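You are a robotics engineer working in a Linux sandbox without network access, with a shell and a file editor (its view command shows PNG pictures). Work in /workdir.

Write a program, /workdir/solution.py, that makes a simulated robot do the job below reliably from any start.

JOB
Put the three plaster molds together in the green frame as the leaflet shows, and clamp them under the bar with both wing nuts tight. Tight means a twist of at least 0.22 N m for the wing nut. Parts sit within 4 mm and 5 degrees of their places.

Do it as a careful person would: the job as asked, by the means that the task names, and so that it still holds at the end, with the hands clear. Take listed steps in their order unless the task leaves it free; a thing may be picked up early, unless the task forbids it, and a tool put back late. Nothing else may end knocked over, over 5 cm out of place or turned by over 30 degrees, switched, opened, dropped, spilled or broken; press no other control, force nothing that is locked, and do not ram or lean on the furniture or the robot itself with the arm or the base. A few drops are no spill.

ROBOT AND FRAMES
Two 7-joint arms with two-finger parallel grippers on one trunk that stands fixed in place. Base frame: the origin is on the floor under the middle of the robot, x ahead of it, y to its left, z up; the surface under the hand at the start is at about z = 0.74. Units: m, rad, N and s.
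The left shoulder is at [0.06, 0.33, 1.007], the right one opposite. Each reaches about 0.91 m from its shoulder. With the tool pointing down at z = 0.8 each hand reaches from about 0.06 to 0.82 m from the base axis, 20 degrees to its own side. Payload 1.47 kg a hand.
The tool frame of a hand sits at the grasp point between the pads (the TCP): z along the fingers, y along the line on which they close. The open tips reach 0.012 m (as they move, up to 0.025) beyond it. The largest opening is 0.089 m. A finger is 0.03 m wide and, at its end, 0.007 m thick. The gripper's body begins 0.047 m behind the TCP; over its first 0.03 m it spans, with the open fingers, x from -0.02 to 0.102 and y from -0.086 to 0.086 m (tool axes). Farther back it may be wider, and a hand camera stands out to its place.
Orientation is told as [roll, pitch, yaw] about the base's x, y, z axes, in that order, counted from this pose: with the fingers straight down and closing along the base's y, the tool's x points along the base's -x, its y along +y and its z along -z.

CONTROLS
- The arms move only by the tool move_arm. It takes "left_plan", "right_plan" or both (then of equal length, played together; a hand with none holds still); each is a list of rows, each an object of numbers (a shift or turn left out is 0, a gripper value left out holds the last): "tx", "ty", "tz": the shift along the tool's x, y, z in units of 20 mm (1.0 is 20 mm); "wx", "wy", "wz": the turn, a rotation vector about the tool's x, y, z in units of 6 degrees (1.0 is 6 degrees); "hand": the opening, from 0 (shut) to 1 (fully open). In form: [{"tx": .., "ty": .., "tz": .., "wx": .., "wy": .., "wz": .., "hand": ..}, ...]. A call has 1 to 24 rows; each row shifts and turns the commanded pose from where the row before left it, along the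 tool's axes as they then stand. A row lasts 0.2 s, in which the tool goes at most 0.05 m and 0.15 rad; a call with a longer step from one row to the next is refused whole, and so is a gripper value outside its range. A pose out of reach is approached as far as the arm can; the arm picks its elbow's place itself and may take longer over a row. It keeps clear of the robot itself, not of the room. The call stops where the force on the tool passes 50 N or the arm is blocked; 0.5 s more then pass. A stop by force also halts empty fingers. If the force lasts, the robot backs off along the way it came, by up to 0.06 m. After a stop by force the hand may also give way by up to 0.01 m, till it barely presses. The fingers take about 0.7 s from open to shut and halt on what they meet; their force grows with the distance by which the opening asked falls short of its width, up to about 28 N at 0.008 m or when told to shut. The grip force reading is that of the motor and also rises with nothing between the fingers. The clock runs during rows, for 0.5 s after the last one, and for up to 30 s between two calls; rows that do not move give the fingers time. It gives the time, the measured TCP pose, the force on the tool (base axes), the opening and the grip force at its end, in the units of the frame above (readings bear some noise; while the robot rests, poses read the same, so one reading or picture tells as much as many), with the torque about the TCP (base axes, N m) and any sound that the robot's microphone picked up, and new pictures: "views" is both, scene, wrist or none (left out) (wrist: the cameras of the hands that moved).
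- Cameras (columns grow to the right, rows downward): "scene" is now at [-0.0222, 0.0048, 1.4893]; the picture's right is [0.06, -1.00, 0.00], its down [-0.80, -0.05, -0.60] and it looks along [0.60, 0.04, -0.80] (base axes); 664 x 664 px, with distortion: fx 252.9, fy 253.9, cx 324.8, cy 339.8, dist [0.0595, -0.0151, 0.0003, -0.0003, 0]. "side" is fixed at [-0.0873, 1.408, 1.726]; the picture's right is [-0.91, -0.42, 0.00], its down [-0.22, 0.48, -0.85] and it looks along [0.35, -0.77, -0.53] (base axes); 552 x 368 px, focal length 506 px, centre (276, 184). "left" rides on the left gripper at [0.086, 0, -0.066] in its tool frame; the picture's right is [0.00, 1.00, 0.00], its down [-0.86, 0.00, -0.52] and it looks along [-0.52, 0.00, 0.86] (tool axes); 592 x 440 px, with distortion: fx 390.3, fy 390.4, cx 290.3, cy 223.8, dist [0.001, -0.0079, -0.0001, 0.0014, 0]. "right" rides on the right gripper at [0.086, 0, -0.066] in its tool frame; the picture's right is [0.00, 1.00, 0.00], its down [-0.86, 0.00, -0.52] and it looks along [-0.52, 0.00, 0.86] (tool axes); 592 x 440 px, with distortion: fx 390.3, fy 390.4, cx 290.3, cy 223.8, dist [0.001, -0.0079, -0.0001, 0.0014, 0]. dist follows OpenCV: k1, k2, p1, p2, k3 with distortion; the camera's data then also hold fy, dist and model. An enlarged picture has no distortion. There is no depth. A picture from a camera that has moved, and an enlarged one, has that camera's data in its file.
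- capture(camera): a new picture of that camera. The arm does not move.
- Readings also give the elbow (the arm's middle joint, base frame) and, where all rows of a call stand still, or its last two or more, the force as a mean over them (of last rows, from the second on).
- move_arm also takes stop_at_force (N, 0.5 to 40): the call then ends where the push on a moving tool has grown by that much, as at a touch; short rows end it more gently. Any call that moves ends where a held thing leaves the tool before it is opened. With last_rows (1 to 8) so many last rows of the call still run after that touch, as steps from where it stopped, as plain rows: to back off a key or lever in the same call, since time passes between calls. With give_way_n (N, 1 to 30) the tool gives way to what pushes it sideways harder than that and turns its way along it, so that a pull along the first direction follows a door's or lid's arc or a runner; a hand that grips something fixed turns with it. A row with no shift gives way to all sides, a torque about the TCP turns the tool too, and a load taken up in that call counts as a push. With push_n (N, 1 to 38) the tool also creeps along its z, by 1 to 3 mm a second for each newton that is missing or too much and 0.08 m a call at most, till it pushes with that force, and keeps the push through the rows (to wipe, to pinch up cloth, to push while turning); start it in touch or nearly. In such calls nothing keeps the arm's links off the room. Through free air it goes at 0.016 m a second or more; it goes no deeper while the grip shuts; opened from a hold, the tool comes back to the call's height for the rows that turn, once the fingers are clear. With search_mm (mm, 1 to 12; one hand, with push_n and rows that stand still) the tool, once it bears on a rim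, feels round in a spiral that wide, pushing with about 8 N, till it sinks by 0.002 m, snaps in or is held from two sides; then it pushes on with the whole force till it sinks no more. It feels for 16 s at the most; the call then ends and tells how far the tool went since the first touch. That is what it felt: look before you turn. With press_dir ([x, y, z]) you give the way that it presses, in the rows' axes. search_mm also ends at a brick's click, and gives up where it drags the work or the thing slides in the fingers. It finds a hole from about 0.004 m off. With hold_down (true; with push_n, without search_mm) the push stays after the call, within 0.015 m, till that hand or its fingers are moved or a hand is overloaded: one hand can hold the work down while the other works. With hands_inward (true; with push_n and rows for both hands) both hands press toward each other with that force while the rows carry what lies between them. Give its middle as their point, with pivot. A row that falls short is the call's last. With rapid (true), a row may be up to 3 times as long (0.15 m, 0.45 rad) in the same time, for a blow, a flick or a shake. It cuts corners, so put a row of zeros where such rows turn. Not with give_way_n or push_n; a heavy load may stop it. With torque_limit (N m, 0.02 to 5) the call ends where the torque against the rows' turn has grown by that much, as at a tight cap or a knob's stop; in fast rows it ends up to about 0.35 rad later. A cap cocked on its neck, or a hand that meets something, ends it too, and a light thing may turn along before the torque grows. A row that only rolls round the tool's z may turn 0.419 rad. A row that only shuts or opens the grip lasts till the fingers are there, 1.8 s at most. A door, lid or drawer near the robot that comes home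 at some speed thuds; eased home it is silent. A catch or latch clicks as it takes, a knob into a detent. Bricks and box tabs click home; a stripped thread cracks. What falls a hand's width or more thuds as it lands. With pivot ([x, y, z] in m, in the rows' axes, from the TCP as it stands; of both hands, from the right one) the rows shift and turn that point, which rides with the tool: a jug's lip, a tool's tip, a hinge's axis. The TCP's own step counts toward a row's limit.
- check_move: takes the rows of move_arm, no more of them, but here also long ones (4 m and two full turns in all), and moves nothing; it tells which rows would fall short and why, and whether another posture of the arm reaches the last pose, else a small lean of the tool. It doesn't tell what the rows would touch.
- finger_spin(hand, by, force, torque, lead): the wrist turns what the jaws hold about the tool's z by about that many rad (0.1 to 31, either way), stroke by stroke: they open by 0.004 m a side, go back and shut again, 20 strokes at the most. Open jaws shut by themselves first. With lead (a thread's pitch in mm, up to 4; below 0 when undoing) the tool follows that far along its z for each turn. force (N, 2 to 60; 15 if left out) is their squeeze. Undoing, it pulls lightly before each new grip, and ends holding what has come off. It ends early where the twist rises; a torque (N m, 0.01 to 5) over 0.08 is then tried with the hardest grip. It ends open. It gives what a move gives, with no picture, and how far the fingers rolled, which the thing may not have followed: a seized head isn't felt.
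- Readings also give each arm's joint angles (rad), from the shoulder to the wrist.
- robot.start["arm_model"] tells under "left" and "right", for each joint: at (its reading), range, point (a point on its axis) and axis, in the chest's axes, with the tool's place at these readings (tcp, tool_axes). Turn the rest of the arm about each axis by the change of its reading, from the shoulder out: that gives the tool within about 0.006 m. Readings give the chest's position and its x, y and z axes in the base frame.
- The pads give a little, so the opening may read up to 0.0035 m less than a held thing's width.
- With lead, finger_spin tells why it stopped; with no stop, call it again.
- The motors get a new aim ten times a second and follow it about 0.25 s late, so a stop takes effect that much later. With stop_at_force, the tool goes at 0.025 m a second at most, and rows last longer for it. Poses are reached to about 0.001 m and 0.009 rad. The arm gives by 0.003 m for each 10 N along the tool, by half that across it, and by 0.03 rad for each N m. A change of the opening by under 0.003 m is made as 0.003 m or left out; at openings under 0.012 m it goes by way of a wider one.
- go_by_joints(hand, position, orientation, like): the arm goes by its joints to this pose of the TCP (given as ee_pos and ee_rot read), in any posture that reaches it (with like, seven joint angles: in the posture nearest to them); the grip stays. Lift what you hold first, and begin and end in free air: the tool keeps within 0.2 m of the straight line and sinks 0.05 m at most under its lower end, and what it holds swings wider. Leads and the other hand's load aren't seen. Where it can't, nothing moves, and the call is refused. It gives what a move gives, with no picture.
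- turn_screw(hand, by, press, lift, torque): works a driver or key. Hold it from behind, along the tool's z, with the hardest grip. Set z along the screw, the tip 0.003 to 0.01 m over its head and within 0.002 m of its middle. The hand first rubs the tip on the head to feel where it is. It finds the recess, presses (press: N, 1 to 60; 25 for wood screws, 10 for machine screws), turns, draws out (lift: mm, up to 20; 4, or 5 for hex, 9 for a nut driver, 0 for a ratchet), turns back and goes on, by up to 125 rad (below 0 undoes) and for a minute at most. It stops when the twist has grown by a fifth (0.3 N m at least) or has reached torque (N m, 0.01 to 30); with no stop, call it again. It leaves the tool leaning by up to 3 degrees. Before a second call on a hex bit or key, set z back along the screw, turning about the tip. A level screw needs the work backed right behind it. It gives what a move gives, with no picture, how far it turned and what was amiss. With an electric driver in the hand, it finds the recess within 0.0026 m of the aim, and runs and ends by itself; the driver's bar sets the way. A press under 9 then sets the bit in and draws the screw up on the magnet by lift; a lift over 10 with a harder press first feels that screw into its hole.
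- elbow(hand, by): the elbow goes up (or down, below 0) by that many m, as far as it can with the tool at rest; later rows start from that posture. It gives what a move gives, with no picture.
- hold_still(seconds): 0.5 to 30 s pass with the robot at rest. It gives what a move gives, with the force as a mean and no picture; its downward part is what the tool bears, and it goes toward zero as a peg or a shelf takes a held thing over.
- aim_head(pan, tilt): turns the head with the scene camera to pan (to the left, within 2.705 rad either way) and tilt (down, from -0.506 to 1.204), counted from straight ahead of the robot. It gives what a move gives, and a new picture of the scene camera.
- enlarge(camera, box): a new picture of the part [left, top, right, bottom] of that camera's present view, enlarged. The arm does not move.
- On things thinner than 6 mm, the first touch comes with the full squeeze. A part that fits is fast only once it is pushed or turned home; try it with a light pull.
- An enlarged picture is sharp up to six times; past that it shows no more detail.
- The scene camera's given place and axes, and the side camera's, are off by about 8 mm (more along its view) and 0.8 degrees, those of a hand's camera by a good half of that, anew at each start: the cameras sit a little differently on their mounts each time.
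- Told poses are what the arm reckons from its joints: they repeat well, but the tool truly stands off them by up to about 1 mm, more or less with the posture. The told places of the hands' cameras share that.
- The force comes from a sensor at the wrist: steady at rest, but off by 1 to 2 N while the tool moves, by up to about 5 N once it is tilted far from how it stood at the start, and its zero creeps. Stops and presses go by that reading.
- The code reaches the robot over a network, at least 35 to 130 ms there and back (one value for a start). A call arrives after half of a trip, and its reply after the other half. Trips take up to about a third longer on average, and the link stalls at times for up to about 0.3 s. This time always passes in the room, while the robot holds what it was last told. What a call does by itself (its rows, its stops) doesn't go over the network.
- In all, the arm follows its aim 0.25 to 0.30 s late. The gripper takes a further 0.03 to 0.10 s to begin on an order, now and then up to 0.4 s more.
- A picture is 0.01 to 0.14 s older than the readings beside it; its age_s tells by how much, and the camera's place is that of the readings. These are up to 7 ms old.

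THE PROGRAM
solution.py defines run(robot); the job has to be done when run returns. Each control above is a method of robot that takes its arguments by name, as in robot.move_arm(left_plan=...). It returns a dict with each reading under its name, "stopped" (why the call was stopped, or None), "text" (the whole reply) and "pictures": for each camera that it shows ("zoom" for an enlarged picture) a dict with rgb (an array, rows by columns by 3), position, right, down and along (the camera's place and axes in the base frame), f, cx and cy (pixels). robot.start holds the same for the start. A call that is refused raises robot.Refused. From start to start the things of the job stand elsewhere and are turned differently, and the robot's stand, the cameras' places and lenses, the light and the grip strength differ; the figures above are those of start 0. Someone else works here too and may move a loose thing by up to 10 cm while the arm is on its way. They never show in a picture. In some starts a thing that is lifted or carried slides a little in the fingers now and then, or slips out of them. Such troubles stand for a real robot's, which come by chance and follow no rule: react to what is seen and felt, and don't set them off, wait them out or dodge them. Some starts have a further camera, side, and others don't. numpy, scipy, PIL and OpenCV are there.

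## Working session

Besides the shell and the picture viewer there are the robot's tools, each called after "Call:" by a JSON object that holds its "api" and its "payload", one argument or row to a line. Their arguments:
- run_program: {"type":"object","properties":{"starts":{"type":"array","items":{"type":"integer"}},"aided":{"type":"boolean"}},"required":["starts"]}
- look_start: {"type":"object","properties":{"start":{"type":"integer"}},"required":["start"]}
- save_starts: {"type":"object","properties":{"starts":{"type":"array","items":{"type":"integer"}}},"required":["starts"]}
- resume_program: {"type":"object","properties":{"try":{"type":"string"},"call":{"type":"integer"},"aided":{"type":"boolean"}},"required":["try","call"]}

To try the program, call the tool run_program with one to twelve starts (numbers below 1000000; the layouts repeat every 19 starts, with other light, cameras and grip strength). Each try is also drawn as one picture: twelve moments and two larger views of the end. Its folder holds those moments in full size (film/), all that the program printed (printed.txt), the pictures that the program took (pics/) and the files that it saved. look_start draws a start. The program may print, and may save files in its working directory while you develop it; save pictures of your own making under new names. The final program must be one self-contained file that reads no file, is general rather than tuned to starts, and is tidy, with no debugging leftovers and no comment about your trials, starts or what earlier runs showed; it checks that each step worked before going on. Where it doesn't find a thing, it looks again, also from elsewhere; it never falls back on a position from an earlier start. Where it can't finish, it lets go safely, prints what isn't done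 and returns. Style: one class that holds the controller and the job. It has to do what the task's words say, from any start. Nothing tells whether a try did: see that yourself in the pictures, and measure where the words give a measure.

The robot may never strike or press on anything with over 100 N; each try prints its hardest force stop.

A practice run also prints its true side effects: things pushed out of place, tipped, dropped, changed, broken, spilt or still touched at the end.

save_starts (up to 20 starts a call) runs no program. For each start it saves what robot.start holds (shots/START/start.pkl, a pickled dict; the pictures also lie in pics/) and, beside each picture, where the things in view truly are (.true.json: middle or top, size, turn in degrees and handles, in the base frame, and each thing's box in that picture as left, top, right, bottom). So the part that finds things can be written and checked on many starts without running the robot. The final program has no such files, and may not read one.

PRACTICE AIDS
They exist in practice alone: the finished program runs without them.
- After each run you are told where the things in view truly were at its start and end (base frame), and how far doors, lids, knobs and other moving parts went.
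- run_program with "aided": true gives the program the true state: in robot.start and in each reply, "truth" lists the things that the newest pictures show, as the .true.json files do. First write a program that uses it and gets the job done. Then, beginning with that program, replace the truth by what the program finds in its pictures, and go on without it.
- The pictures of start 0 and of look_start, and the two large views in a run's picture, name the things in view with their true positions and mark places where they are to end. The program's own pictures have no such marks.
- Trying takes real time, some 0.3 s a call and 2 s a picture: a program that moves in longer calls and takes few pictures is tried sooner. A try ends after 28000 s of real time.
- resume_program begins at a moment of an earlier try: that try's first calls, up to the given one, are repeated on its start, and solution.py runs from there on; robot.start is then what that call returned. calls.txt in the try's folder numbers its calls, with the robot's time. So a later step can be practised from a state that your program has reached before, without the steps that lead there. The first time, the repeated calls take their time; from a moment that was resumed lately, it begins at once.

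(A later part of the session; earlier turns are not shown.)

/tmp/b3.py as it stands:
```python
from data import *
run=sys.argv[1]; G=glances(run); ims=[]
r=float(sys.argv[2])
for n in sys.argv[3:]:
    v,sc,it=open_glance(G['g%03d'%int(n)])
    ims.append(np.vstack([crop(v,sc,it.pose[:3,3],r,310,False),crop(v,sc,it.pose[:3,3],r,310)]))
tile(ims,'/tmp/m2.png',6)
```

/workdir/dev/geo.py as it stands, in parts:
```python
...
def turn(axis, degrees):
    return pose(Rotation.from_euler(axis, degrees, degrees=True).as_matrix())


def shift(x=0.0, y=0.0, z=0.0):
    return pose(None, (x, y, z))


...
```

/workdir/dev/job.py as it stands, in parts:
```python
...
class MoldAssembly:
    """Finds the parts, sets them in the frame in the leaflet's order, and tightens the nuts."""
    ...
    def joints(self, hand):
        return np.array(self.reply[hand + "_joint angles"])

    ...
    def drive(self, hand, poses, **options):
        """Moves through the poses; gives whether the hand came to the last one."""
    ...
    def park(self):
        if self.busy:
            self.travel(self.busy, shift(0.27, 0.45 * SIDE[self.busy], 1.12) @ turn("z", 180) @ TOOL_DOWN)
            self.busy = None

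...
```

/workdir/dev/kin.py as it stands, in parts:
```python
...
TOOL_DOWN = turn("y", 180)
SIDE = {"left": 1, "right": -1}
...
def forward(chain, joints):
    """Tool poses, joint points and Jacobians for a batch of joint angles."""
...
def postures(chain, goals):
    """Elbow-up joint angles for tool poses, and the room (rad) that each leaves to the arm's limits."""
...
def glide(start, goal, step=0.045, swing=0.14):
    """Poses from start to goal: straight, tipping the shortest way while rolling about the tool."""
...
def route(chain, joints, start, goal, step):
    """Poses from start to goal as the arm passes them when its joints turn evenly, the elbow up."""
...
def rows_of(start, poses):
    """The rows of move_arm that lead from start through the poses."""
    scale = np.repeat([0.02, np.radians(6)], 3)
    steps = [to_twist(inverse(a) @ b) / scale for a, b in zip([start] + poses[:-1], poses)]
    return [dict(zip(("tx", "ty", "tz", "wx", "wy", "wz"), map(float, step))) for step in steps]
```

```bash
cd /workdir/runs; ../dev/lg 016_start3 | grep -v "depths\|elbow\|poised\|stop stopped.*force" | awk '/MOVE/{p=1} p' | awk '/g044/{p=1} p' | awk '/MOVE nut/{exit} {print}' | cut -c1-150 | head -190
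```

```text
  g044 held half [487.6, -2.8, 822.3] yaw -90.2 tilt 1.4 e0.95 c0.03 l0.56 moved [ 1.5 -0.3 -4.4  0.   1.4 -0.2] dz -2.6
  height [ 1.5  0.1 -0.9 -0.1  0.  -0.1]
  neighbour half [485.1, -89.0, 814.5] yaw -91.1 tilt 0.9 R0.42/0.39/0.76
  g045  half [482.5, -1.3, 812.0] yaw -90.6 tilt 0.0 e0.88 c0.51 l0.69 moved [-1.7 -0.1  0.9  0.1 -0.  -0.1] dz 1.0
  misfit [0.5 0.  0.5]
MOVE half [314.4, 239.1, 785.0] yaw -9.3 tilt 0.0 left final 2.2 w 0.052  lean 0 0 to [0.44  0.088 0.812] t 559.8
  g046  half [314.9, 239.3, 785.0] yaw -9.9 tilt 0.0 e0.87 c0.93 l0.57 moved [ 0.5  0.2 -0.   0.  -0.  -0.6] dz 0.9
  width 0.0519 0.052 [ 0.1  0.2 -0.3]
  g047 held half [435.8, 86.0, 887.3] yaw 89.4 tilt 0.1 e0.95 c0.98 l0.66 moved [-0.6 -1.   0.  -0.1 -0.  -0. ] dz 1.2
  g048 held half [435.4, 86.6, 824.1] yaw 89.4 tilt 0.0 e0.96 c0.10 l0.36 moved [ 0.2  0.2  0.  -0.1  0.  -0. ] dz 0.8
  height [ 0.1  0.5  0.3 -0.2 -0.  -0. ]
  g049  half [440.2, 86.0, 812.0] yaw 89.3 tilt 0.0 e0.80 c0.99 l0.42 moved [ 0.5 -0.7 -0.3  0.2  0.  -0.1] dz 1.1
  misfit [0.7 0.  0.3]
MOVE half [277.3, -232.4, 785.0] yaw 81.1 tilt 0.0 right final 3.0 w 0.052  lean 15 15 to [ 0.44  -0.003  0.812] t 597.3
  g050  half [276.9, -232.7, 785.0] yaw 81.3 tilt 0.0 e0.82 c0.99 l0.78 moved [-0.3 -0.3  0.  -0.   0.   0.2] dz 0.7
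  width 0.0519 0.052 [-1.   0.2 -0.1]
  g051 held half [436.2, -3.4, 887.8] yaw 89.2 tilt 0.1 e0.93 c0.79 l0.48 moved [-0.4  0.3  0.  -0.1  0.  -0.1] dz 0.4
  g052 held half [434.4, -0.8, 823.3] yaw 89.6 tilt 0.5 e0.90 c0.66 l0.18 moved [-0.6 -0.2  0.   0.   0.4 -0. ] dz 0.6
  height [-0.1  0.3  0.3 -0.1  0.   0. ]
  g053  half [439.5, -0.4, 812.0] yaw 89.8 tilt 0.0 e0.76 c0.53 l0.42 moved [ 0.8 -0.1 -0.3  0.1 -0.   0.1] dz 0.4
  misfit [0.3 0.  0.2]
MOVE half [609.2, -311.9, 766.0] yaw 147.9 tilt 90.0 right park 6.0 w 0.043  lean 45 45 to [ 0.485 -0.31   0.785] t 639.8
  g054  half [609.7, -311.0, 766.0] yaw -46.8 tilt 90.0 e0.83 c0.88 l0.45 moved [ 0.5  1.   0.   0.   0.  -0.2] dz 1.4
  g055  half [609.8, -311.4, 766.0] yaw 126.4 tilt 90.0 e0.76 c0.99 l0.38 moved [ 0.1 -0.4 -0.  -0.  -0.   0. ] dz 1.4
MOVE half [609.8, -311.4, 766.0] yaw 126.4 tilt 90.0 right park 6.2 w 0.043  lean 45 45 to [ 0.485 -0.31   0.785] t 666.3
  g056  half [608.6, -310.0, 766.0] yaw -33.5 tilt 90.0 e0.89 c0.27 l0.46 moved [-1.3  1.3  0.   0.   0.  -0.3] dz 0.7
  width 0.0444 0.043 [-0.4 -0.5 -0.8]
  g057 held half [484.7, -311.0, 809.9] yaw 139.8 tilt 0.3 e0.90 c0.99 l0.42 moved [-0.3 -0.2  0.  -0.1 -0.  -0.2] dz 1.9
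  down at [-0.  -1.1 -1.3]
  g058  half [485.0, -311.4, 785.0] yaw 139.8 tilt 0.0 e0.84 c0.99 l0.48 moved [ 0.  -1.4  0.  -0.  -0.  -0.2] dz 1.0
MOVE half [485.0, -311.4, 785.0] yaw 139.8 tilt 0.0 right final 1.0 w 0.052  lean 0 0 to [ 0.44  -0.088  0.812] t 704.4
  g059  half [484.9, -311.6, 785.0] yaw 139.9 tilt 0.0 e0.91 c0.99 l0.49 moved [-0.2 -0.2  0.  -0.   0.   0.1] dz 0.7
  width 0.0519 0.052 [-0.3 -0.4 -0.2]
  neighbour half [481.8, -88.3, 813.7] yaw -91.9 tilt 0.3 R0.44/0.99/0.30
  g060 held half [435.6, -88.1, 887.3] yaw 89.8 tilt 0.4 e0.89 c0.99 l0.61 moved [-0.2  0.3  0.   0.1  0.3 -0.1] dz 0.4
  g061 held half [437.2, -87.9, 878.0] yaw 89.8 tilt 0.1 e0.91 c0.66 l0.61 moved [-0.  -0.4  0.  -0.1 -0.2  0. ] dz 0.4
  neighbour half [481.4, -88.5, 813.7] yaw -92.0 tilt 0.4 R0.43/0.98/0.32
  g062 held half [434.0, -87.8, 877.4] yaw 89.3 tilt 2.2 e0.93 c0.81 l0.56 moved [-1.2  0.1  0.  -0.1 -2.3 -0.1] dz 1.1
  neighbour half [481.2, -88.2, 814.1] yaw -91.7 tilt 0.6 R0.37/0.98/0.41
  g063 held half [436.1, -88.4, 876.7] yaw 89.7 tilt 1.0 e0.92 c0.81 l0.56 moved [ 0.   0.2  0.  -0.  -0.5  0.1] dz 1.3
  aside [ 0.435 -0.245  0.785]
  g064 held half [434.8, -243.1, 809.1] yaw 0.0 tilt 0.6 e0.88 c0.20 l0.56 moved [ 0.4  1.3  0.  -0.9  0.1 -0.1] dz 1.2
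  down at [ 0.5  1.9 -1. ]
  g065  half [435.4, -244.6, 785.0] yaw -0.0 tilt 0.0 e0.85 c0.75 l0.56 moved [ 0.4  0.4  0.   0.   0.  -0. ] dz 0.7
LOOK FOR [ 0.44  -0.088  0.812] ['collar'] t 747.8
MOVE half [435.5, -245.1, 785.0] yaw 0.2 tilt 0.0 right final 2.2 w 0.052  lean 0 0 to [ 0.438 -0.088  0.812] t 766.9
  g066  half [435.3, -244.7, 785.0] yaw -0.1 tilt 0.0 e0.80 c0.74 l0.57 moved [-0.2  0.3 -0.   0.   0.  -0.3] dz 0.5
  width 0.0519 0.052 [-0.1  0.4 -0.4]
  g067 held half [435.2, -87.7, 888.1] yaw 89.3 tilt 0.1 e0.94 c0.82 l0.56 moved [ 0.6 -0.1  0.   0.   0.1 -0.1] dz 0.4
  g068 held half [434.4, -87.9, 877.5] yaw 89.3 tilt 0.1 e0.90 c0.82 l0.56 moved [-0.1  0.2  0.   0.  -0.  -0. ] dz 0.3
  g069 held half [433.3, -87.8, 877.0] yaw 89.8 tilt 0.1 e0.89 c0.86 l0.56 moved [-0.5  0.2  0.   0.  -0.   0.1] dz 0.6
  neighbour half [477.2, -87.8, 813.0] yaw -91.5 tilt 0.7 R0.29/0.84/0.48
  g070 held half [432.1, -88.2, 822.7] yaw 89.7 tilt 0.2 e0.88 c0.69 l0.26 moved [-1.3 -0.1 -1.6  0.   0.2 -0. ] dz 0.2
  aside [ 0.455 -0.245  0.785]
  g071 held half [454.7, -244.7, 810.0] yaw -0.1 tilt 0.3 e0.91 c0.27 l0.56 moved [ 0.   1.   0.   0.   0.1 -0. ] dz 0.6
  down at [-0.   1.4  0.1]
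  g072  half [455.1, -244.0, 785.0] yaw -0.0 tilt 0.0 e0.83 c0.70 l0.59 moved [ 0.1  1.   0.   0.   0.  -0. ] dz 0.7
LOOK FOR [ 0.438 -0.088  0.812] ['collar'] t 811.9
MOVE half [455.1, -244.9, 785.0] yaw 0.1 tilt 0.0 right final 3.7 w 0.052  lean 0 0 to [ 0.438 -0.087  0.812] t 830.9
  g073  half [455.1, -244.2, 785.0] yaw -0.1 tilt 0.0 e0.80 c0.73 l0.58 moved [-0.   0.7 -0.   0.   0.  -0.1] dz 0.5
  width 0.0519 0.052 [ 0.1 -0.3 -0.5]
  g074 held half [435.6, -87.1, 888.0] yaw 89.3 tilt 0.3 e0.94 c0.79 l0.56 moved [ 0.9 -0.1  0.   0.   0.  -0.1] dz 0.5
  g075 held half [433.5, -86.7, 876.1] yaw 89.2 tilt 0.3 e0.91 c0.82 l0.56 moved [-1.2  0.4 -1.7  0.  -0.1 -0. ] dz 0.1
  g076 held half [433.5, -87.0, 876.3] yaw 90.0 tilt 0.4 e0.93 c0.77 l0.56 moved [-0.1 -0.2  0.   0.   0.  -0. ] dz 1.8
  g077 held half [434.3, -87.0, 876.2] yaw 90.0 tilt 0.5 e0.89 c0.83 l0.56 moved [-0.  -0.1  0.  -0.   0.   0. ] dz 1.8
  aside [ 0.445 -0.245  0.785]
  g078 held half [444.4, -245.5, 810.5] yaw 60.1 tilt 0.2 e0.94 c0.87 l0.56 moved [-0.2  0.4  0.  -0.   0.1 -0.1] dz 1.8
  down at [-0.5 -0.6 -1.4]
  g079  half [445.7, -246.2, 785.0] yaw 59.7 tilt 0.0 e0.82 c0.95 l0.58 moved [ 0.7 -1.2  0.   0.   0.  -0.3] dz 0.5
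LOOK FOR [ 0.438 -0.087  0.812] ['collar'] t 875.2
MOVE half [479.6, -87.2, 813.6] yaw -90.5 tilt 4.5 right final 0.7 w 0.052  lean 5 0 to [ 0.482 -0.088  0.812] t 892.2
  g080  half [480.6, -87.2, 814.6] yaw -90.1 tilt 8.0 e0.72 c1.00 l0.62 moved [ 1.  -0.   1.  -0.3 -3.5  0.4] dz 1.2
  width 0.0519 0.052 [ 0.4  0.7 -0.2]
  g081 held half [484.2, -87.5, 826.8] yaw -90.3 tilt 0.2 e0.91 c0.72 l0.14 moved [-1.1  0.1  0.  -0.1 -0.1 -0.1] dz 0.9
  height [ 0.9  0.8  4.5 -0.1 -0.1  0. ]
  height [ 0.7  0.7  4.4 -0.1 -0.1  0. ]
  g082 held half [482.7, -87.5, 823.7] yaw -90.0 tilt 0.2 e0.89 c0.76 l0.14 moved [ 0.4  0.1  0.  -0.  -0.1 -0. ] dz 0.6
  height [-0.3  0.4 -0.3 -0.1  0.1 -0. ]
  g083  half [482.1, -87.4, 812.0] yaw -90.2 tilt 0.0 e0.76 c1.00 l0.61 moved [ 0.4  0.   0.2  0.1 -0.1 -0.1] dz 0.8
  misfit [0.6 0.  0.1]
MOVE half [445.9, -246.6, 785.0] yaw 59.8 tilt 0.0 right final 0.9 w 0.052  lean 0 0 to [ 0.44  -0.087  0.812] t 934.8
  g084  half [446.0, -246.3, 785.0] yaw 59.8 tilt 0.0 e0.79 c0.95 l0.49 moved [ 0.1  0.3 -0.   0.   0.  -0.1] dz 0.6
  width 0.0519 0.052 [ 0.6 -0.1  0.1]
  g085 held half [433.4, -87.2, 886.1] yaw 90.0 tilt 0.5 e0.91 c0.75 l0.59 moved [-1.2  0.  -1.6 -0.2 -0.1 -0.1] dz 0.2
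  g086 held half [436.3, -87.3, 824.2] yaw 90.0 tilt 0.2 e0.87 c0.83 l0.31 moved [ 0.1  0.4  0.   0.   0.1 -0. ] dz 1.8
  height [-0.8  0.6 -1.2 -0.2  0.2 -0.1]
  g087  half [440.1, -87.8, 812.0] yaw 89.8 tilt 0.0 e0.80 c0.99 l0.39 moved [ 0.9 -0.6  1.3  0.2 -0.2  0. ] dz 0.5
  misfit [0.8 0.  0.1]
MOVE collar [397.8, -432.6, 757.7] yaw 129.4 tilt 6.9 right final 1.3 w 0.052  lean 7 0 to [ 0.461 -0.088  0.853] t 970.0
  g088  collar [397.9, -431.9, 758.0] yaw 129.1 tilt 7.5 e0.97 c0.55 l0.43 moved [ 0.1  0.6  0.2  0.7  1.1 -0.2] dz -0.3
  width 0.0519 0.052 [-0.1  0.  -0.3]
  g089 held collar [458.9, -88.0, 865.0] yaw 89.8 tilt 0.2 e0.96 c0.08 l0.34 moved [-1.   0.3 -3.   0.  -0.1 -0. ] dz -2.5
  height [-0.2  0.3 -1.   0.   0.3 -0.1]
  g090  collar [462.1, -87.7, 853.0] yaw 89.8 tilt 0.0 e0.98 c0.22 l0.43 moved [ 1.4 -0.4  1.  -0.  -0.3  0. ] dz -1.0
  misfit [1.7 0.  0. ]
MOVE collar [299.1, -427.5, 757.9] yaw 2.5 tilt 7.9 right final 2.5 w 0.052  lean 8 0 to [ 0.461 -0.     0.853] t 1001.4
  g091  collar [300.6, -427.8, 757.9] yaw 1.9 tilt 8.2 e0.95 c0.80 l0.43 moved [ 1.6 -0.3 -0.1  0.4 -0.6 -0.6] dz -0.3
  width 0.0519 0.052 [-0.   0.4  0. ]
  g092 held collar [461.1, 0.5, 866.7] yaw -90.3 tilt 0.3 e0.96 c0.00 l0.32 moved [-0.3  0.6  0.  -0.1  0.3  0. ] dz -0.0
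  height [ 0.3  0.4 -0.3  0.  -0.   0. ]
  g093  collar [461.8, -0.3, 853.0] yaw -90.3 tilt 0.0 e0.98 c0.17 l0.43 moved [ 0.6 -0.7  0.3 -0.   0.   0. ] dz -1.1
  misfit [1.4 0.  0. ]
SURVEY t 1037.6
  found collar [547.2, -359.4, 764.0] yaw 124.7 tilt 0.0 R0.87/0.46/2.64
MOVE collar [547.2, -359.4, 764.0] yaw 124.7 tilt 0.0 right final 1.0 w 0.052  lean 0 0 to [0.462 0.087 0.853] t 1119.9
  g094  collar [547.0, -358.9, 764.0] yaw 124.7 tilt 0.0 e0.99 c0.48 l0.43 moved [-0.2  0.6  0.   0.   0.  -0. ] dz -0.6
  width 0.0519 0.052 [ 0.6  0.5 -0.2]
  g095 held collar [462.9, 87.3, 868.2] yaw -90.6 tilt 0.6 e0.97 c0.00 l0.33 moved [ 1.1  0.6  0.   0.  -0.8 -0. ] dz -0.4
  off 3.8 0.3
  height [-0.   0.5 -0.2  0.1 -0.2  0.2]
  off 3.0 0.4
  g096  collar [461.3, 87.7, 853.0] yaw -90.2 tilt 0.0 e0.98 c0.06 l0.43 moved [-0.4 -0.1  0.2 -0.1  0.2 -0.1] dz -0.5
  misfit [1.  0.  0.3]
MOVE bar [340.6, -1.0, 762.8] yaw -90.1 tilt 3.0 left final 0.9 w 0.044  lean 3 0 to [0.461 0.001 0.874] t 1167.2
  g097  bar [341.5, -1.6, 761.0] yaw -90.1 tilt 0.0 e0.99 c0.90 l0.78 moved [ 0.9 -0.6 -1.8  0.2 -3.   0.1] dz 0.5
  width 0.0441 0.044 [-0.5  0.5 -0.3]
  g098 held bar [460.7, 1.1, 910.1] yaw -90.2 tilt 0.5 e0.97 c0.54 l0.32 moved [ 0.9 -0.   0.  -0.2 -0.  -0.1] dz 0.6
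  height [ 0.5 -0.7 -0.2 -0.1 -0.   0. ]
  g099  bar [461.4, -0.4, 874.0] yaw -89.9 tilt 0.0 e0.98 c0.79 l0.76 moved [-0.  -0.1  0.2  0.1  0.  -0. ] dz 0.5
  misfit [1.3 0.  0. ]
```

```bash
cd /workdir/dev; cp /tmp/b3.py b3.py; ./py b3.py ../runs/016_start3 0.07 25 33 34 42 44 45
```

```text
(no output)
```

View /tmp/m2.png

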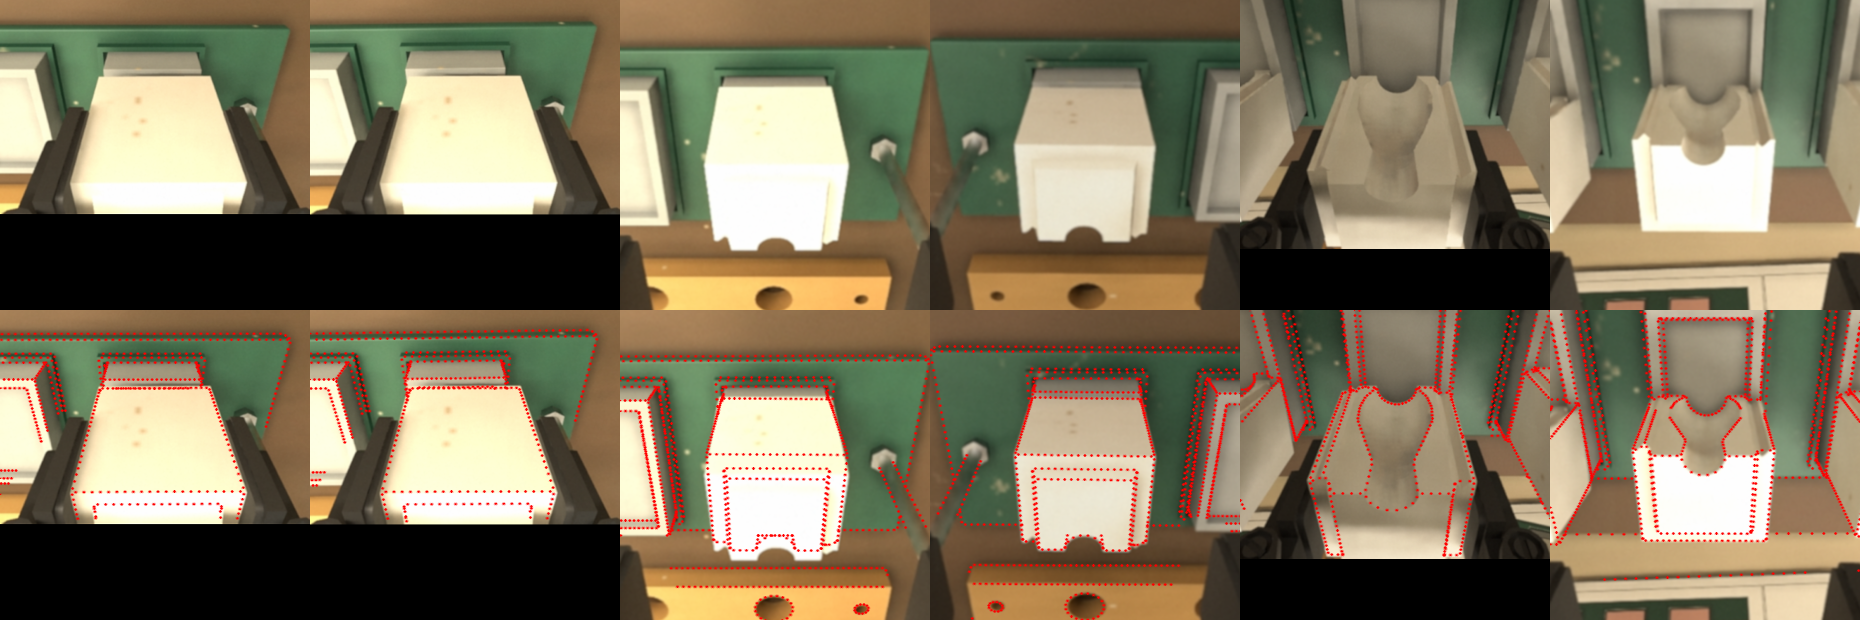

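```bash
cd /workdir/runs; awk '$2>250 && $2<275' 016_start3/calls.txt; grep -n "short" 016_start2/log.txt 016_start3/log.txt | cut -c1-330; grep -n -B12 -A8 "63\.\|row 15" 016_start2/log.txt | cut -c1-200 | grep -v frame | head -60
```

```text
114 252.3 s move_arm
115 253.4 s move_arm
116 255.2 s move_arm
117 256.4 s move_arm
118 257.4 s elbow
119 258.2 s move_arm
120 259.4 s elbow
121 260.2 s move_arm
122 261.6 s move_arm
123 264.3 s move_arm
124 269.8 s move_arm
125 271.2 s move_arm
016_start2/log.txt:275:  short [ 81.  46.  -4.  86. -62.  77. 134.] [ 84.  47.  -8.  85. -59.  75. 134.] [ 0.38  -0.196  0.841] [ 0.84  0.32 -0.44] t: 694.7 left_ee_pos: [0.384, -0.1944, 0.8481] left_ee_rot: [0.122, 1.106, -2.637] left_contact_force: [0.6, -1.0, 1.1] left_ft_torque: [0.02, 0.12, 0.13] left_gripper_width: 0.0619 
016_start2/log.txt:277:  short [ 81.  46.  -5.  86. -62.  77. 134.] [ 84.  47.  -8.  85. -59.  75. 134.] [ 0.38  -0.196  0.841] [ 0.84  0.32 -0.44] t: 696.0 left_ee_pos: [0.3845, -0.1943, 0.8483] left_ee_rot: [0.122, 1.106, -2.637] left_contact_force: [0.4, -0.7, 0.9] left_ft_torque: [0.02, 0.09, 0.08] left_gripper_width: 0.0619
016_start3/log.txt:116:  short [ 32.  70.  17.  24.   8. 115.  43.] [ 31.  62.  11.  40.  11. 107.  39.] [ 0.501 -0.09   0.875] [-0.59  0.01 -0.81] t: 257.4 left_ee_pos: [0.4821, -0.0885, 0.881] left_ee_rot: [-0.007, -0.63, 3.138] left_contact_force: [0.2, -0.5, -0.7] left_ft_torque: [0.06, 0.09, -0.04] left_gripper_width: 0.068
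016_start3/log.txt:119:  short [ 32.  70.  17.  23.   8. 116.  43.] [ 31.  62.  11.  40.  11. 107.  39.] [ 0.501 -0.09   0.875] [-0.59  0.01 -0.81] t: 259.4 left_ee_pos: [0.4811, -0.088, 0.8894] left_ee_rot: [-0.007, -0.629, 3.138] left_contact_force: [0.3, -0.5, -0.5] left_ft_torque: [0.07, 0.07, -0.04] left_gripper_width: 0.06
016_start3/log.txt:122:  short [24. 19. 21. 98. 11. 87. 42.] [-30. -44.   0. 128.   0.  96. -30.] [0.27 0.45 1.12] [-0.  0. -1.] t: 264.3 left_ee_pos: [0.3535, -0.0232, 0.9423] left_ee_rot: [-0.061, -0.509, -3.122] left_contact_force: [0.5, -0.4, -0.6] left_ft_torque: [0.07, 0.1, -0.02] left_gripper_width: 0.0684 left_grasp_forc
4-  elbow left 0.027 0.003 [ 24. -54. -26. 127. -22. 104.   2.] [-10. -46. -11. 128.  -8.  97. -18.] [-0.12  0.44  1.22] [0.0008 0.1281] 1.4 None
5-  elbow right 0.038 0.001 [ -9. -45.  48. 129.  17.  60.  31.] [ 41. -26.  13. 129. -20.  61.  61.] [-0.11 -0.26  1.24] [0.0002 0.1146] 1.7 None
6-mounts {'left': array([ 2.5, -1.2, -2.8,  0.9,  1. ,  3.2]), 'right': array([  1.3,  -1.2,   0.8,  -0.4, -11.1,   0.7])}
8-    board [400.7, 50.9, 752.0] yaw -90.0 tilt 0.0
9-    leaflet [650.4, 73.5, 741.0] yaw -106.0 tilt 0.0
10-    bar [340.4, 50.2, 761.0] yaw -90.0 tilt 0.0
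11-    collar [506.5, -359.5, 760.9] yaw 160.4 tilt 10.9 R0.81/0.93/2.39
12-    collar [348.3, -281.8, 764.0] yaw 65.0 tilt 0.0 R0.83/0.94/2.04
13-    collar [391.5, -366.5, 752.0] yaw 90.1 tilt 0.0 R0.78/0.91/1.50
14-    half [265.6, 243.1, 785.0] yaw -67.9 tilt 0.0 R0.77/0.98/3.18
15-    foot [590.9, 357.9, 757.3] yaw 177.6 tilt 14.7 R0.75/0.99/4.09
16:    foot [283.2, 354.3, 763.0] yaw 68.8 tilt 0.0 R0.78/0.99/3.11
17:    foot [400.4, 385.4, 763.0] yaw 90.1 tilt 0.0 R0.67/1.00/3.27
18-    half [389.5, 285.7, 785.0] yaw 108.3 tilt 0.0 R0.77/0.99/2.44
19-    half [300.2, -190.0, 785.0] yaw 89.7 tilt 0.0 R0.78/0.94/2.41
20-    half [411.9, -190.4, 785.0] yaw 102.0 tilt 0.0 R0.82/0.92/2.37
21-    half [497.5, -180.9, 785.0] yaw -174.6 tilt 0.0 R0.82/0.88/2.93
22-    half [476.3, 285.7, 785.0] yaw 14.4 tilt 0.0 R0.80/0.89/3.02
23-    nut [277.7, 3.1, 759.2] yaw 46.8 tilt 119.0 R0.65/0.91/1.28
24-    nut [232.3, -103.4, 759.2] yaw -39.1 tilt 119.0 R0.50/0.69/1.18
25:MOVE foot [400.4, 385.4, 763.0] yaw 90.1 tilt 0.0 left final 1.7 w 0.052  lean 0 0 to [0.46  0.05  0.773] t 90.2
26-  elbow right 0.047 0.001 [ 38. -61. -30. 125. -28. 109.  12.] [-16. -45.  -7. 128.  -5.  96. -22.] [-0.11 -0.49  1.19] [0.0002 0.1146] 1.7 None
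27:  glance  foot [400.2, 384.6, 763.0] yaw 90.0 tilt 0.0 e0.96 c1.00 l0.79 moved [-0.2 -0.8  0.   0.   0.  -0.1] dz -0.1
28-  saved g001
29-  depths [-7.0, -7.0, -7.0]
30-  width 0.0521 0.052 [-0.1 -0.1 -0.2]
32-  glance held foot [458.9, 49.9, 787.7] yaw 90.0 tilt 0.3 e0.92 c0.99 l0.65 moved [-0.5 -0.6  0.   0.   0.4 -0.1] dz 0.2
33-  saved g002
34-  poised [-0.4 -0.3 -0.1  0.  -0.3 -0. ]
35-  stop stopped in row 9 (left hand): force [ 0.2 -0.1  1.2] [ 0.03  0.1  -0.01]
--
44-  depths [-6.2, -6.7, -7.2]
45-  width 0.0521 0.052 [ 0.6 -0.3 -0.4]
47-  glance held foot [461.1, 137.3, 787.7] yaw 90.3 tilt 0.0 e0.84 c1.00 l0.68 moved [ 0.9 -0.4  0.   0.1 -0.2  0.1] dz 0.1
48-  saved g005
49-  poised [-0.3 -0.3 -0.3 -0.  -0.1 -0.2]
50-  stop stopped in row 10 (left hand): force [ 0.1 -0.1  1.1] [ 0.02  0.04 -0.01]
51-  height [ 0.1 -0.4  0.2 -0.   0.3 -0.1]
53-  glance  foot [460.8, 137.0, 773.0] yaw 90.0 tilt 0.0 e0.94 c1.00 l0.73 moved [ 0.1 -0.1 -0.3  0.  -0.3  0. ] dz 0.0
54-  saved g006
55-  misfit [0.7 0.  0.1]
56:MOVE foot [283.2, 354.3, 763.0] yaw 68.8 tilt 0.0 left final 5.1 w 0.052  lean 0 0 to [ 0.461 -0.038  0.773] t 188.9
57:  glance  foot [283.5, 353.6, 763.0] yaw 68.9 tilt 0.0 e0.92 c1.00 l0.79 moved [ 0.2 -0.7 -0.  -0.  -0.   0.1] dz -0.1
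58-  saved g007
59-  depths [-7.0, -7.0, -7.0]
60-  width 0.0521 0.052 [-0.6 -0.2  0. ]
62-  glance held foot [460.5, -39.1, 835.4] yaw -90.1 tilt 0.2 e0.91 c1.00 l0.71 moved [ 0.7 -0.6  0.   0.   0.2 -0.2] dz -0.3
63-  saved g008
65-  glance held foot [460.0, -38.6, 784.3] yaw -90.1 tilt 0.4 e0.93 c1.00 l0.74 moved [-0.1 -0.2  0.  -0.2  0.1  0.1] dz 0.3
--
95-  width 0.0521 0.052 [ 0.3  0.1 -0.3]
97-  glance held half [485.3, 49.6, 826.6] yaw -90.4 tilt 0.2 e0.99 c0.98 l0.38 moved [-0.8 -0.6  0.   0.  -0.1 -0.1] dz 0.9
98-  saved g015
99-  poised [ 0.2 -0.2 -0.2 -0.1  0.1  0. ]
100-  stop stopped in row 10 (left hand): force [0.3 0.1 0.5] [ 0.01  0.1  -0.02]
101-  height [ 0.2 -0.5  0.6 -0.1  0.1  0. ]
103-  glance  half [482.3, 49.2, 812.0] yaw -89.9 tilt 0.0 e0.83 c1.00 l0.60 moved [ 0.3  0.1 -0.6  0.1 -0.1 -0.1] dz 1.1
104-  saved g016
105-  misfit [0.4 0.  0.2]
106-MOVE half [411.4, -190.8, 785.0] yaw 101.9 tilt 0.0 left final 0.9 w 0.052  lean 0 0 to [ 0.482 -0.039  0.812] t 298.1
```

```bash
cd /workdir/runs; sed -n 262,284p 016_start2/log.txt | cut -c1-230; awk '$2>688 && $2<712' 016_start2/calls.txt
cd /workdir; cat > solution.py <<'EOF'
import numpy as np
def run(robot):
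    r = robot.start
    print({k: v for k, v in r.items() if k not in ("text", "pictures", "arm_model")})
    print(r["text"])
    rows = [{"tx": 0.3, "tz": -0.3}] * 3
    for rows in ([{"tx": 0.5, "tz": -0.3}] * 3, [{"tx": -0.5, "tz": -0.3}] * 3):
        print(robot.check_move(left_plan=rows)["text"])
EOF
```

```text
  depths [-3.0, -3.0, -3.0]
  floor at -4.9 2.3
  width 0.0456 0.046 [ 0.5 -0.2  2.3]
  frame 1.0 1.0 frame [461.3, 50.5, 752.0] yaw -89.9 tilt 0.0
  glance held nut [478.9, -185.6, 793.2] yaw 107.7 tilt 26.1 e0.81 c0.64 l0.23 moved [ 0.4 -0.7  0.   2.1  2.8  7.8] dz -0.8
  saved g048
  anew 4.7 [ 0.42  -0.185  0.767] 64
  frame 0.52 0.52 frame [461.4, 50.1, 752.0] yaw -90.0 tilt 0.0
  glance held nut [420.6, -184.7, 791.5] yaw 122.9 tilt 29.3 e0.88 c0.59 l0.23 moved [ 0.5 -0.3  0.   0.6  0.8  2.7] dz -0.1
  saved g049
  stop stopped in row 12 (left hand): force [ 0.4 -0.6  1.3] [0.03 0.07 0.07]
  down at [1.  0.  0.2]
  off 8.2 0.0
  short [ 81.  46.  -4.  86. -62.  77. 134.] [ 84.  47.  -8.  85. -59.  75. 134.] [ 0.38  -0.196  0.841] [ 0.84  0.32 -0.44] t: 694.7 left_ee_pos: [0.384, -0.1944, 0.8481] left_ee_rot: [0.122, 1.106, -2.637] left_contact_force: [0
  off 8.6 0.0
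  short [ 81.  46.  -5.  86. -62.  77. 134.] [ 84.  47.  -8.  85. -59.  75. 134.] [ 0.38  -0.196  0.841] [ 0.84  0.32 -0.44] t: 696.0 left_ee_pos: [0.3845, -0.1943, 0.8483] left_ee_rot: [0.122, 1.106, -2.637] left_contact_force: [
LOOK FOR [ 0.42  -0.185  0.764] [] t 696.0
  stop stopped in row 15 (left hand): the force on the tool passed its limit at 63 N (the readings are from after the stop) [-1.9  0.5  6. ] [0.2  0.18 0.08]
  elbow right 0.011 0.001 [  3. -46.  27. 160.  12.  37.  19.] [ 21. -42.   9. 160. -12.  37.  36.] [-0.12 -0.31  1.24] [0.0003 0.    ] 1.3 None
  frame 0.56 0.56 frame [461.3, 50.6, 752.0] yaw -89.9 tilt 0.0
  revise bar [461.3, 51.4, 874.3] yaw -89.9 tilt 0.0 R0.87/0.41/1.06
  revise nut [413.0, -187.7, 763.7] yaw 124.2 tilt 0.0 R0.69/0.79/0.71
MOVE nut [413.0, -187.7, 764.0] yaw 124.2 tilt 0.0 left final 0.3 w 0.0033  lean 0 0 to [ 0.461 -0.099  0.902] t 717.7
296 690.1 s move_arm
297 691.2 s move_arm
298 693.1 s move_arm
299 694.7 s move_arm
300 696.0 s move_arm
301 697.0 s move_arm
302 698.0 s move_arm
303 701.6 s move_arm
304 706.5 s move_arm
305 706.6 s capture
306 711.7 s move_arm
```

Call:
{"api": "resume_program", "payload": {
  "try": "016_start3",
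  "call": 122
}}

```text
start 3: the program ran to its end; ended at 262 s after 2 calls; force stops 0; side effects: none; picture: runs/019_start3/film.png
truly, at the start (base frame, m): mold foot middle [0.571, 0.326, 0.762], turned -110.0 degrees; mold half middle [0.472, 0.249, 0.785], turned 170.0 degrees; mold half middle [0.61, -0.312, 0.766], turned -105.0 degrees; mold collar middle [0.398, -0.433, 0.758], turned 129.0 degrees; mold foot middle [0.409, 0.326, 0.763], turned 77.0 degrees; mold half middle [0.399, 0.24, 0.785], turned -90.0 degrees; mold half middle [0.423, -0.214, 0.785], turned 170.0 degrees; mold collar middle [0.548, -0.359, 0.764], turned -55.0 degrees; mold foot middle [0.276, 0.369, 0.763], turned -67.0 degrees; mold half middle [0.313, 0.239, 0.785], turned -10.0 degrees; mold half middle [0.279, -0.233, 0.785], turned 82.0 degrees; mold collar middle [0.3, -0.428, 0.758], turned -178.0 degrees; clamp bar middle [0.34, 0.0, 0.761], turned -90.0 degrees; wing nut middle [0.265, -0.017, 0.759], turned 152.0 degrees; wing nut middle [0.252, 0.041, 0.759], turned 135.0 degrees; mold frame middle [0.46, 0.0, 0.821], turned -90.0 degrees
truly, at the end (base frame, m): mold foot middle [0.461, 0.088, 0.773], turned -90.0 degrees; mold half middle [0.472, 0.249, 0.785], turned 170.0 degrees; mold half middle [0.61, -0.312, 0.766], turned -105.0 degrees; mold collar middle [0.398, -0.433, 0.758], turned 129.0 degrees; mold foot middle [0.461, -0.001, 0.773], turned 90.0 degrees; mold half middle [0.399, 0.24, 0.785], turned -90.0 degrees; mold half middle [0.423, -0.214, 0.785], turned 170.0 degrees; mold collar middle [0.548, -0.359, 0.764], turned -55.0 degrees; mold foot middle [0.467, -0.089, 0.776], turned -91.0 degrees; mold half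 middle [0.313, 0.239, 0.785], turned -10.0 degrees; mold half middle [0.279, -0.233, 0.785], turned 82.0 degrees; mold collar middle [0.3, -0.428, 0.758], turned -178.0 degrees; clamp bar middle [0.34, 0.0, 0.761], turned -90.0 degrees; wing nut middle [0.265, -0.017, 0.759], turned 152.0 degrees; wing nut middle [0.252, 0.041, 0.759], turned 135.0 degrees; mold frame middle [0.46, 0.0, 0.821], turned -90.0 degrees
{'stopped': None, 't': 261.6, 'left_ee_pos': [0.4802, -0.0869, 0.896], 'left_ee_rot': [-0.007, -0.628, 3.138], 'left_contact_force': [0.3, -0.5, -0.7], 'left_ft_torque': [0.06, 0.09, -0.04], 'left_gripper_width': 0.0684, 'left_grasp_force': 0.1, 'left_joint angles': [0.548, 1.194, 0.325, 0.438, 0.113, 2.012, 0.764], 'left_elbow': [0.299, 0.1639, 1.068], 'left hand out of reach, approached as far as the arm can': 'row 1 (row 1: the arm is stretched; short by 0.038 m and 0.0 rad)', 'right_ee_pos': [0.2698, -0.4494, 1.1208], 'right_ee_rot': [0.0, -0.002, 3.138], 'right_contact_force': [0.2, 0.0, 0.2], 'right_ft_torque': [-0.01, 0.03, 0.02], 'right_gripper_width': 0.0888, 'right_grasp_force': 0.1, 'right_joint angles': [-0.176, -0.794, -0.188, 2.231, -0.136, 1.695, -0.323], 'right_elbow': [-0.112, -0.3088, 1.2488], "left joints allow a turn about the tool's z of": [3.84, -2.269], 'chest position': [0.0001, -0.0, 1.0069], 'chest axes': [[1.0, 0.0, 0.0], [0.0, 1.0, 0.0], [0.0, 0.0, 1.0]], 'head pan, tilt': [-0.002, 0.929]}
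t: 261.6
left_ee_pos: [0.4802, -0.0869, 0.896]
left_ee_rot: [-0.007, -0.628, 3.138]
left_contact_force: [0.3, -0.5, -0.7]
left_ft_torque: [0.06, 0.09, -0.04]
left_gripper_width: 0.0684
left_grasp_force: 0.1
left_joint angles: [0.548, 1.194, 0.325, 0.438, 0.113, 2.012, 0.764]
left_elbow: [0.299, 0.1639, 1.068]
left hand out of reach, approached as far as the arm can: row 1 (row 1: the arm is stretched; short by 0.038 m and 0.0 rad)
right_ee_pos: [0.2698, -0.4494, 1.1208]
right_ee_rot: [0.0, -0.002, 3.138]
right_contact_force: [0.2, 0.0, 0.2]
right_ft_torque: [-0.01, 0.03, 0.02]
right_gripper_width: 0.0888
right_grasp_force: 0.1
right_joint angles: [-0.176, -0.794, -0.188, 2.231, -0.136, 1.695, -0.323]
right_elbow: [-0.112, -0.3088, 1.2488]
left joints allow a turn about the tool's z of: [3.84, -2.269]
chest position: [0.0001, -0.0, 1.0069]
chest axes: [[1.0, 0.0, 0.0], [0.0, 1.0, 0.0], [0.0, 0.0, 1.0]]
head pan, tilt: [-0.002, 0.929]
left hand would fall short: row 1, 2, 3 (row 1: the arm is stretched; short by 0.011 m and 0.0 rad; no clear posture reaches the last pose from here; it does with the tool turned by [0.0, -0.524, 0.0] rad about the base axes)
every row is in reach
```

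```bash
cd /workdir/dev; cat > x_reach.py <<'EOF'
def run(robot):
    import pickle
    m = MoldAssembly(robot)
    for hand in SIDE:
        m.drive(hand, glide(m.aims[hand], shift(z=1.12 - m.aims[hand][2, 3]) @ m.aims[hand]))
        m.busy = hand
        m.park()
    rng = np.random.default_rng(1)
    out = []
    hand = "left"; ch = m.chains[hand]
    while len(out) < 420:
        near = len(out) < 340
        p = (rng.uniform(0.22, 0.42), rng.uniform(-0.22, 0.45), rng.uniform(0.78, 0.9)) if near else (rng.uniform(0.42, 0.7), rng.uniform(-0.22, 0.5), rng.uniform(0.78, 0.95))
        goal = shift(*p) @ turn("z", rng.uniform(0, 360)) @ turn("y", rng.uniform(-68, 68)) @ TOOL_DOWN
        j, room = postures(ch, goal[None])
        pts = forward(ch, j)[1][0]
        if room[0] <= 0 or (near and pts[5, 0] > 0.27) or (not near and j[0, 3] > 1.1):
            continue
        way = route(ch, m.joints(hand), m.aims[hand], shift(z=0.1) @ goal, 0.03)
        way = [way[int(k)] for k in np.linspace(0, len(way) - 1, 15)[1:]] + [shift(z=0.05) @ goal, goal]
        try:
            text = robot.check_move(left_plan=rows_of(m.aims[hand], way))["text"]
        except robot.Refused as e:
            text = "refused " + str(e)
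        out.append((goal, j[0], room[0], pts, text))
    pickle.dump((out, vars(ch)), open("reach.pkl", "wb"))
EOF
python build.py x_reach.py; tail -3 ../solution.py; cat build.py
```

```text
            text = "refused " + str(e)
        out.append((goal, j[0], room[0], pts, text))
    pickle.dump((out, vars(ch)), open("reach.pkl", "wb"))
import sys,re
final='final' in sys.argv
extra=[a for a in sys.argv[1:] if a.endswith('.py')]
out=[]
for f in ['geo.py','parts.py','vis.py','kin.py','plan.py','job.py']+([] if final else ['dbg.py'])+extra:
    t=open('/workdir/dev/'+f).read()
    t=re.sub(r'^from (geo|kin|vis|parts|plan|job) import \*\n','',t,flags=re.M)
    if final: t=re.sub(r'^.*#DBG\n','',t,flags=re.M)
    out.append(t.strip('\n'))
open('/workdir/solution.py','w').write('\n\n\n'.join(out)+'\n')
```

Call:
{"api": "resume_program", "payload": {
  "try": "016_start3",
  "call": 1
}}

```text
start 3: the program ran to its end; ended at 78 s after 427 calls; force stops 0; side effects: none; picture: runs/020_start3/film.png
truly, at the start (base frame, m): mold foot middle [0.571, 0.326, 0.762], turned -110.0 degrees; mold half middle [0.472, 0.249, 0.785], turned 170.0 degrees; mold half middle [0.61, -0.312, 0.766], turned -105.0 degrees; mold collar middle [0.398, -0.433, 0.758], turned 129.0 degrees; mold foot middle [0.409, 0.326, 0.763], turned 77.0 degrees; mold half middle [0.399, 0.24, 0.785], turned -90.0 degrees; mold half middle [0.423, -0.214, 0.785], turned 170.0 degrees; mold collar middle [0.548, -0.359, 0.764], turned -55.0 degrees; mold foot middle [0.276, 0.369, 0.763], turned -67.0 degrees; mold half middle [0.313, 0.239, 0.785], turned -10.0 degrees; mold half middle [0.279, -0.233, 0.785], turned 82.0 degrees; mold collar middle [0.3, -0.428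, 0.758], turned -178.0 degrees; clamp bar middle [0.34, 0.0, 0.761], turned -90.0 degrees; wing nut middle [0.265, -0.017, 0.759], turned 152.0 degrees; wing nut middle [0.252, 0.041, 0.759], turned 135.0 degrees; mold frame middle [0.46, 0.0, 0.821], turned -90.0 degrees
truly, at the end (base frame, m): mold foot middle [0.571, 0.326, 0.762], turned -110.0 degrees; mold half middle [0.472, 0.249, 0.785], turned 170.0 degrees; mold half middle [0.61, -0.312, 0.766], turned -105.0 degrees; mold collar middle [0.398, -0.433, 0.758], turned 129.0 degrees; mold foot middle [0.409, 0.326, 0.763], turned 77.0 degrees; mold half middle [0.399, 0.24, 0.785], turned -90.0 degrees; mold half middle [0.423, -0.214, 0.785], turned 170.0 degrees; mold collar middle [0.548, -0.359, 0.764], turned -55.0 degrees; mold foot middle [0.276, 0.369, 0.763], turned -67.0 degrees; mold half middle [0.313, 0.239, 0.785], turned -10.0 degrees; mold half middle [0.279, -0.233, 0.785], turned 82.0 degrees; mold collar middle [0.3, -0.428, 0.758], turned -178.0 degrees; clamp bar middle [0.34, 0.0, 0.761], turned -90.0 degrees; wing nut middle [0.265, -0.017, 0.759], turned 152.0 degrees; wing nut middle [0.252, 0.041, 0.759], turned 135.0 degrees
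```

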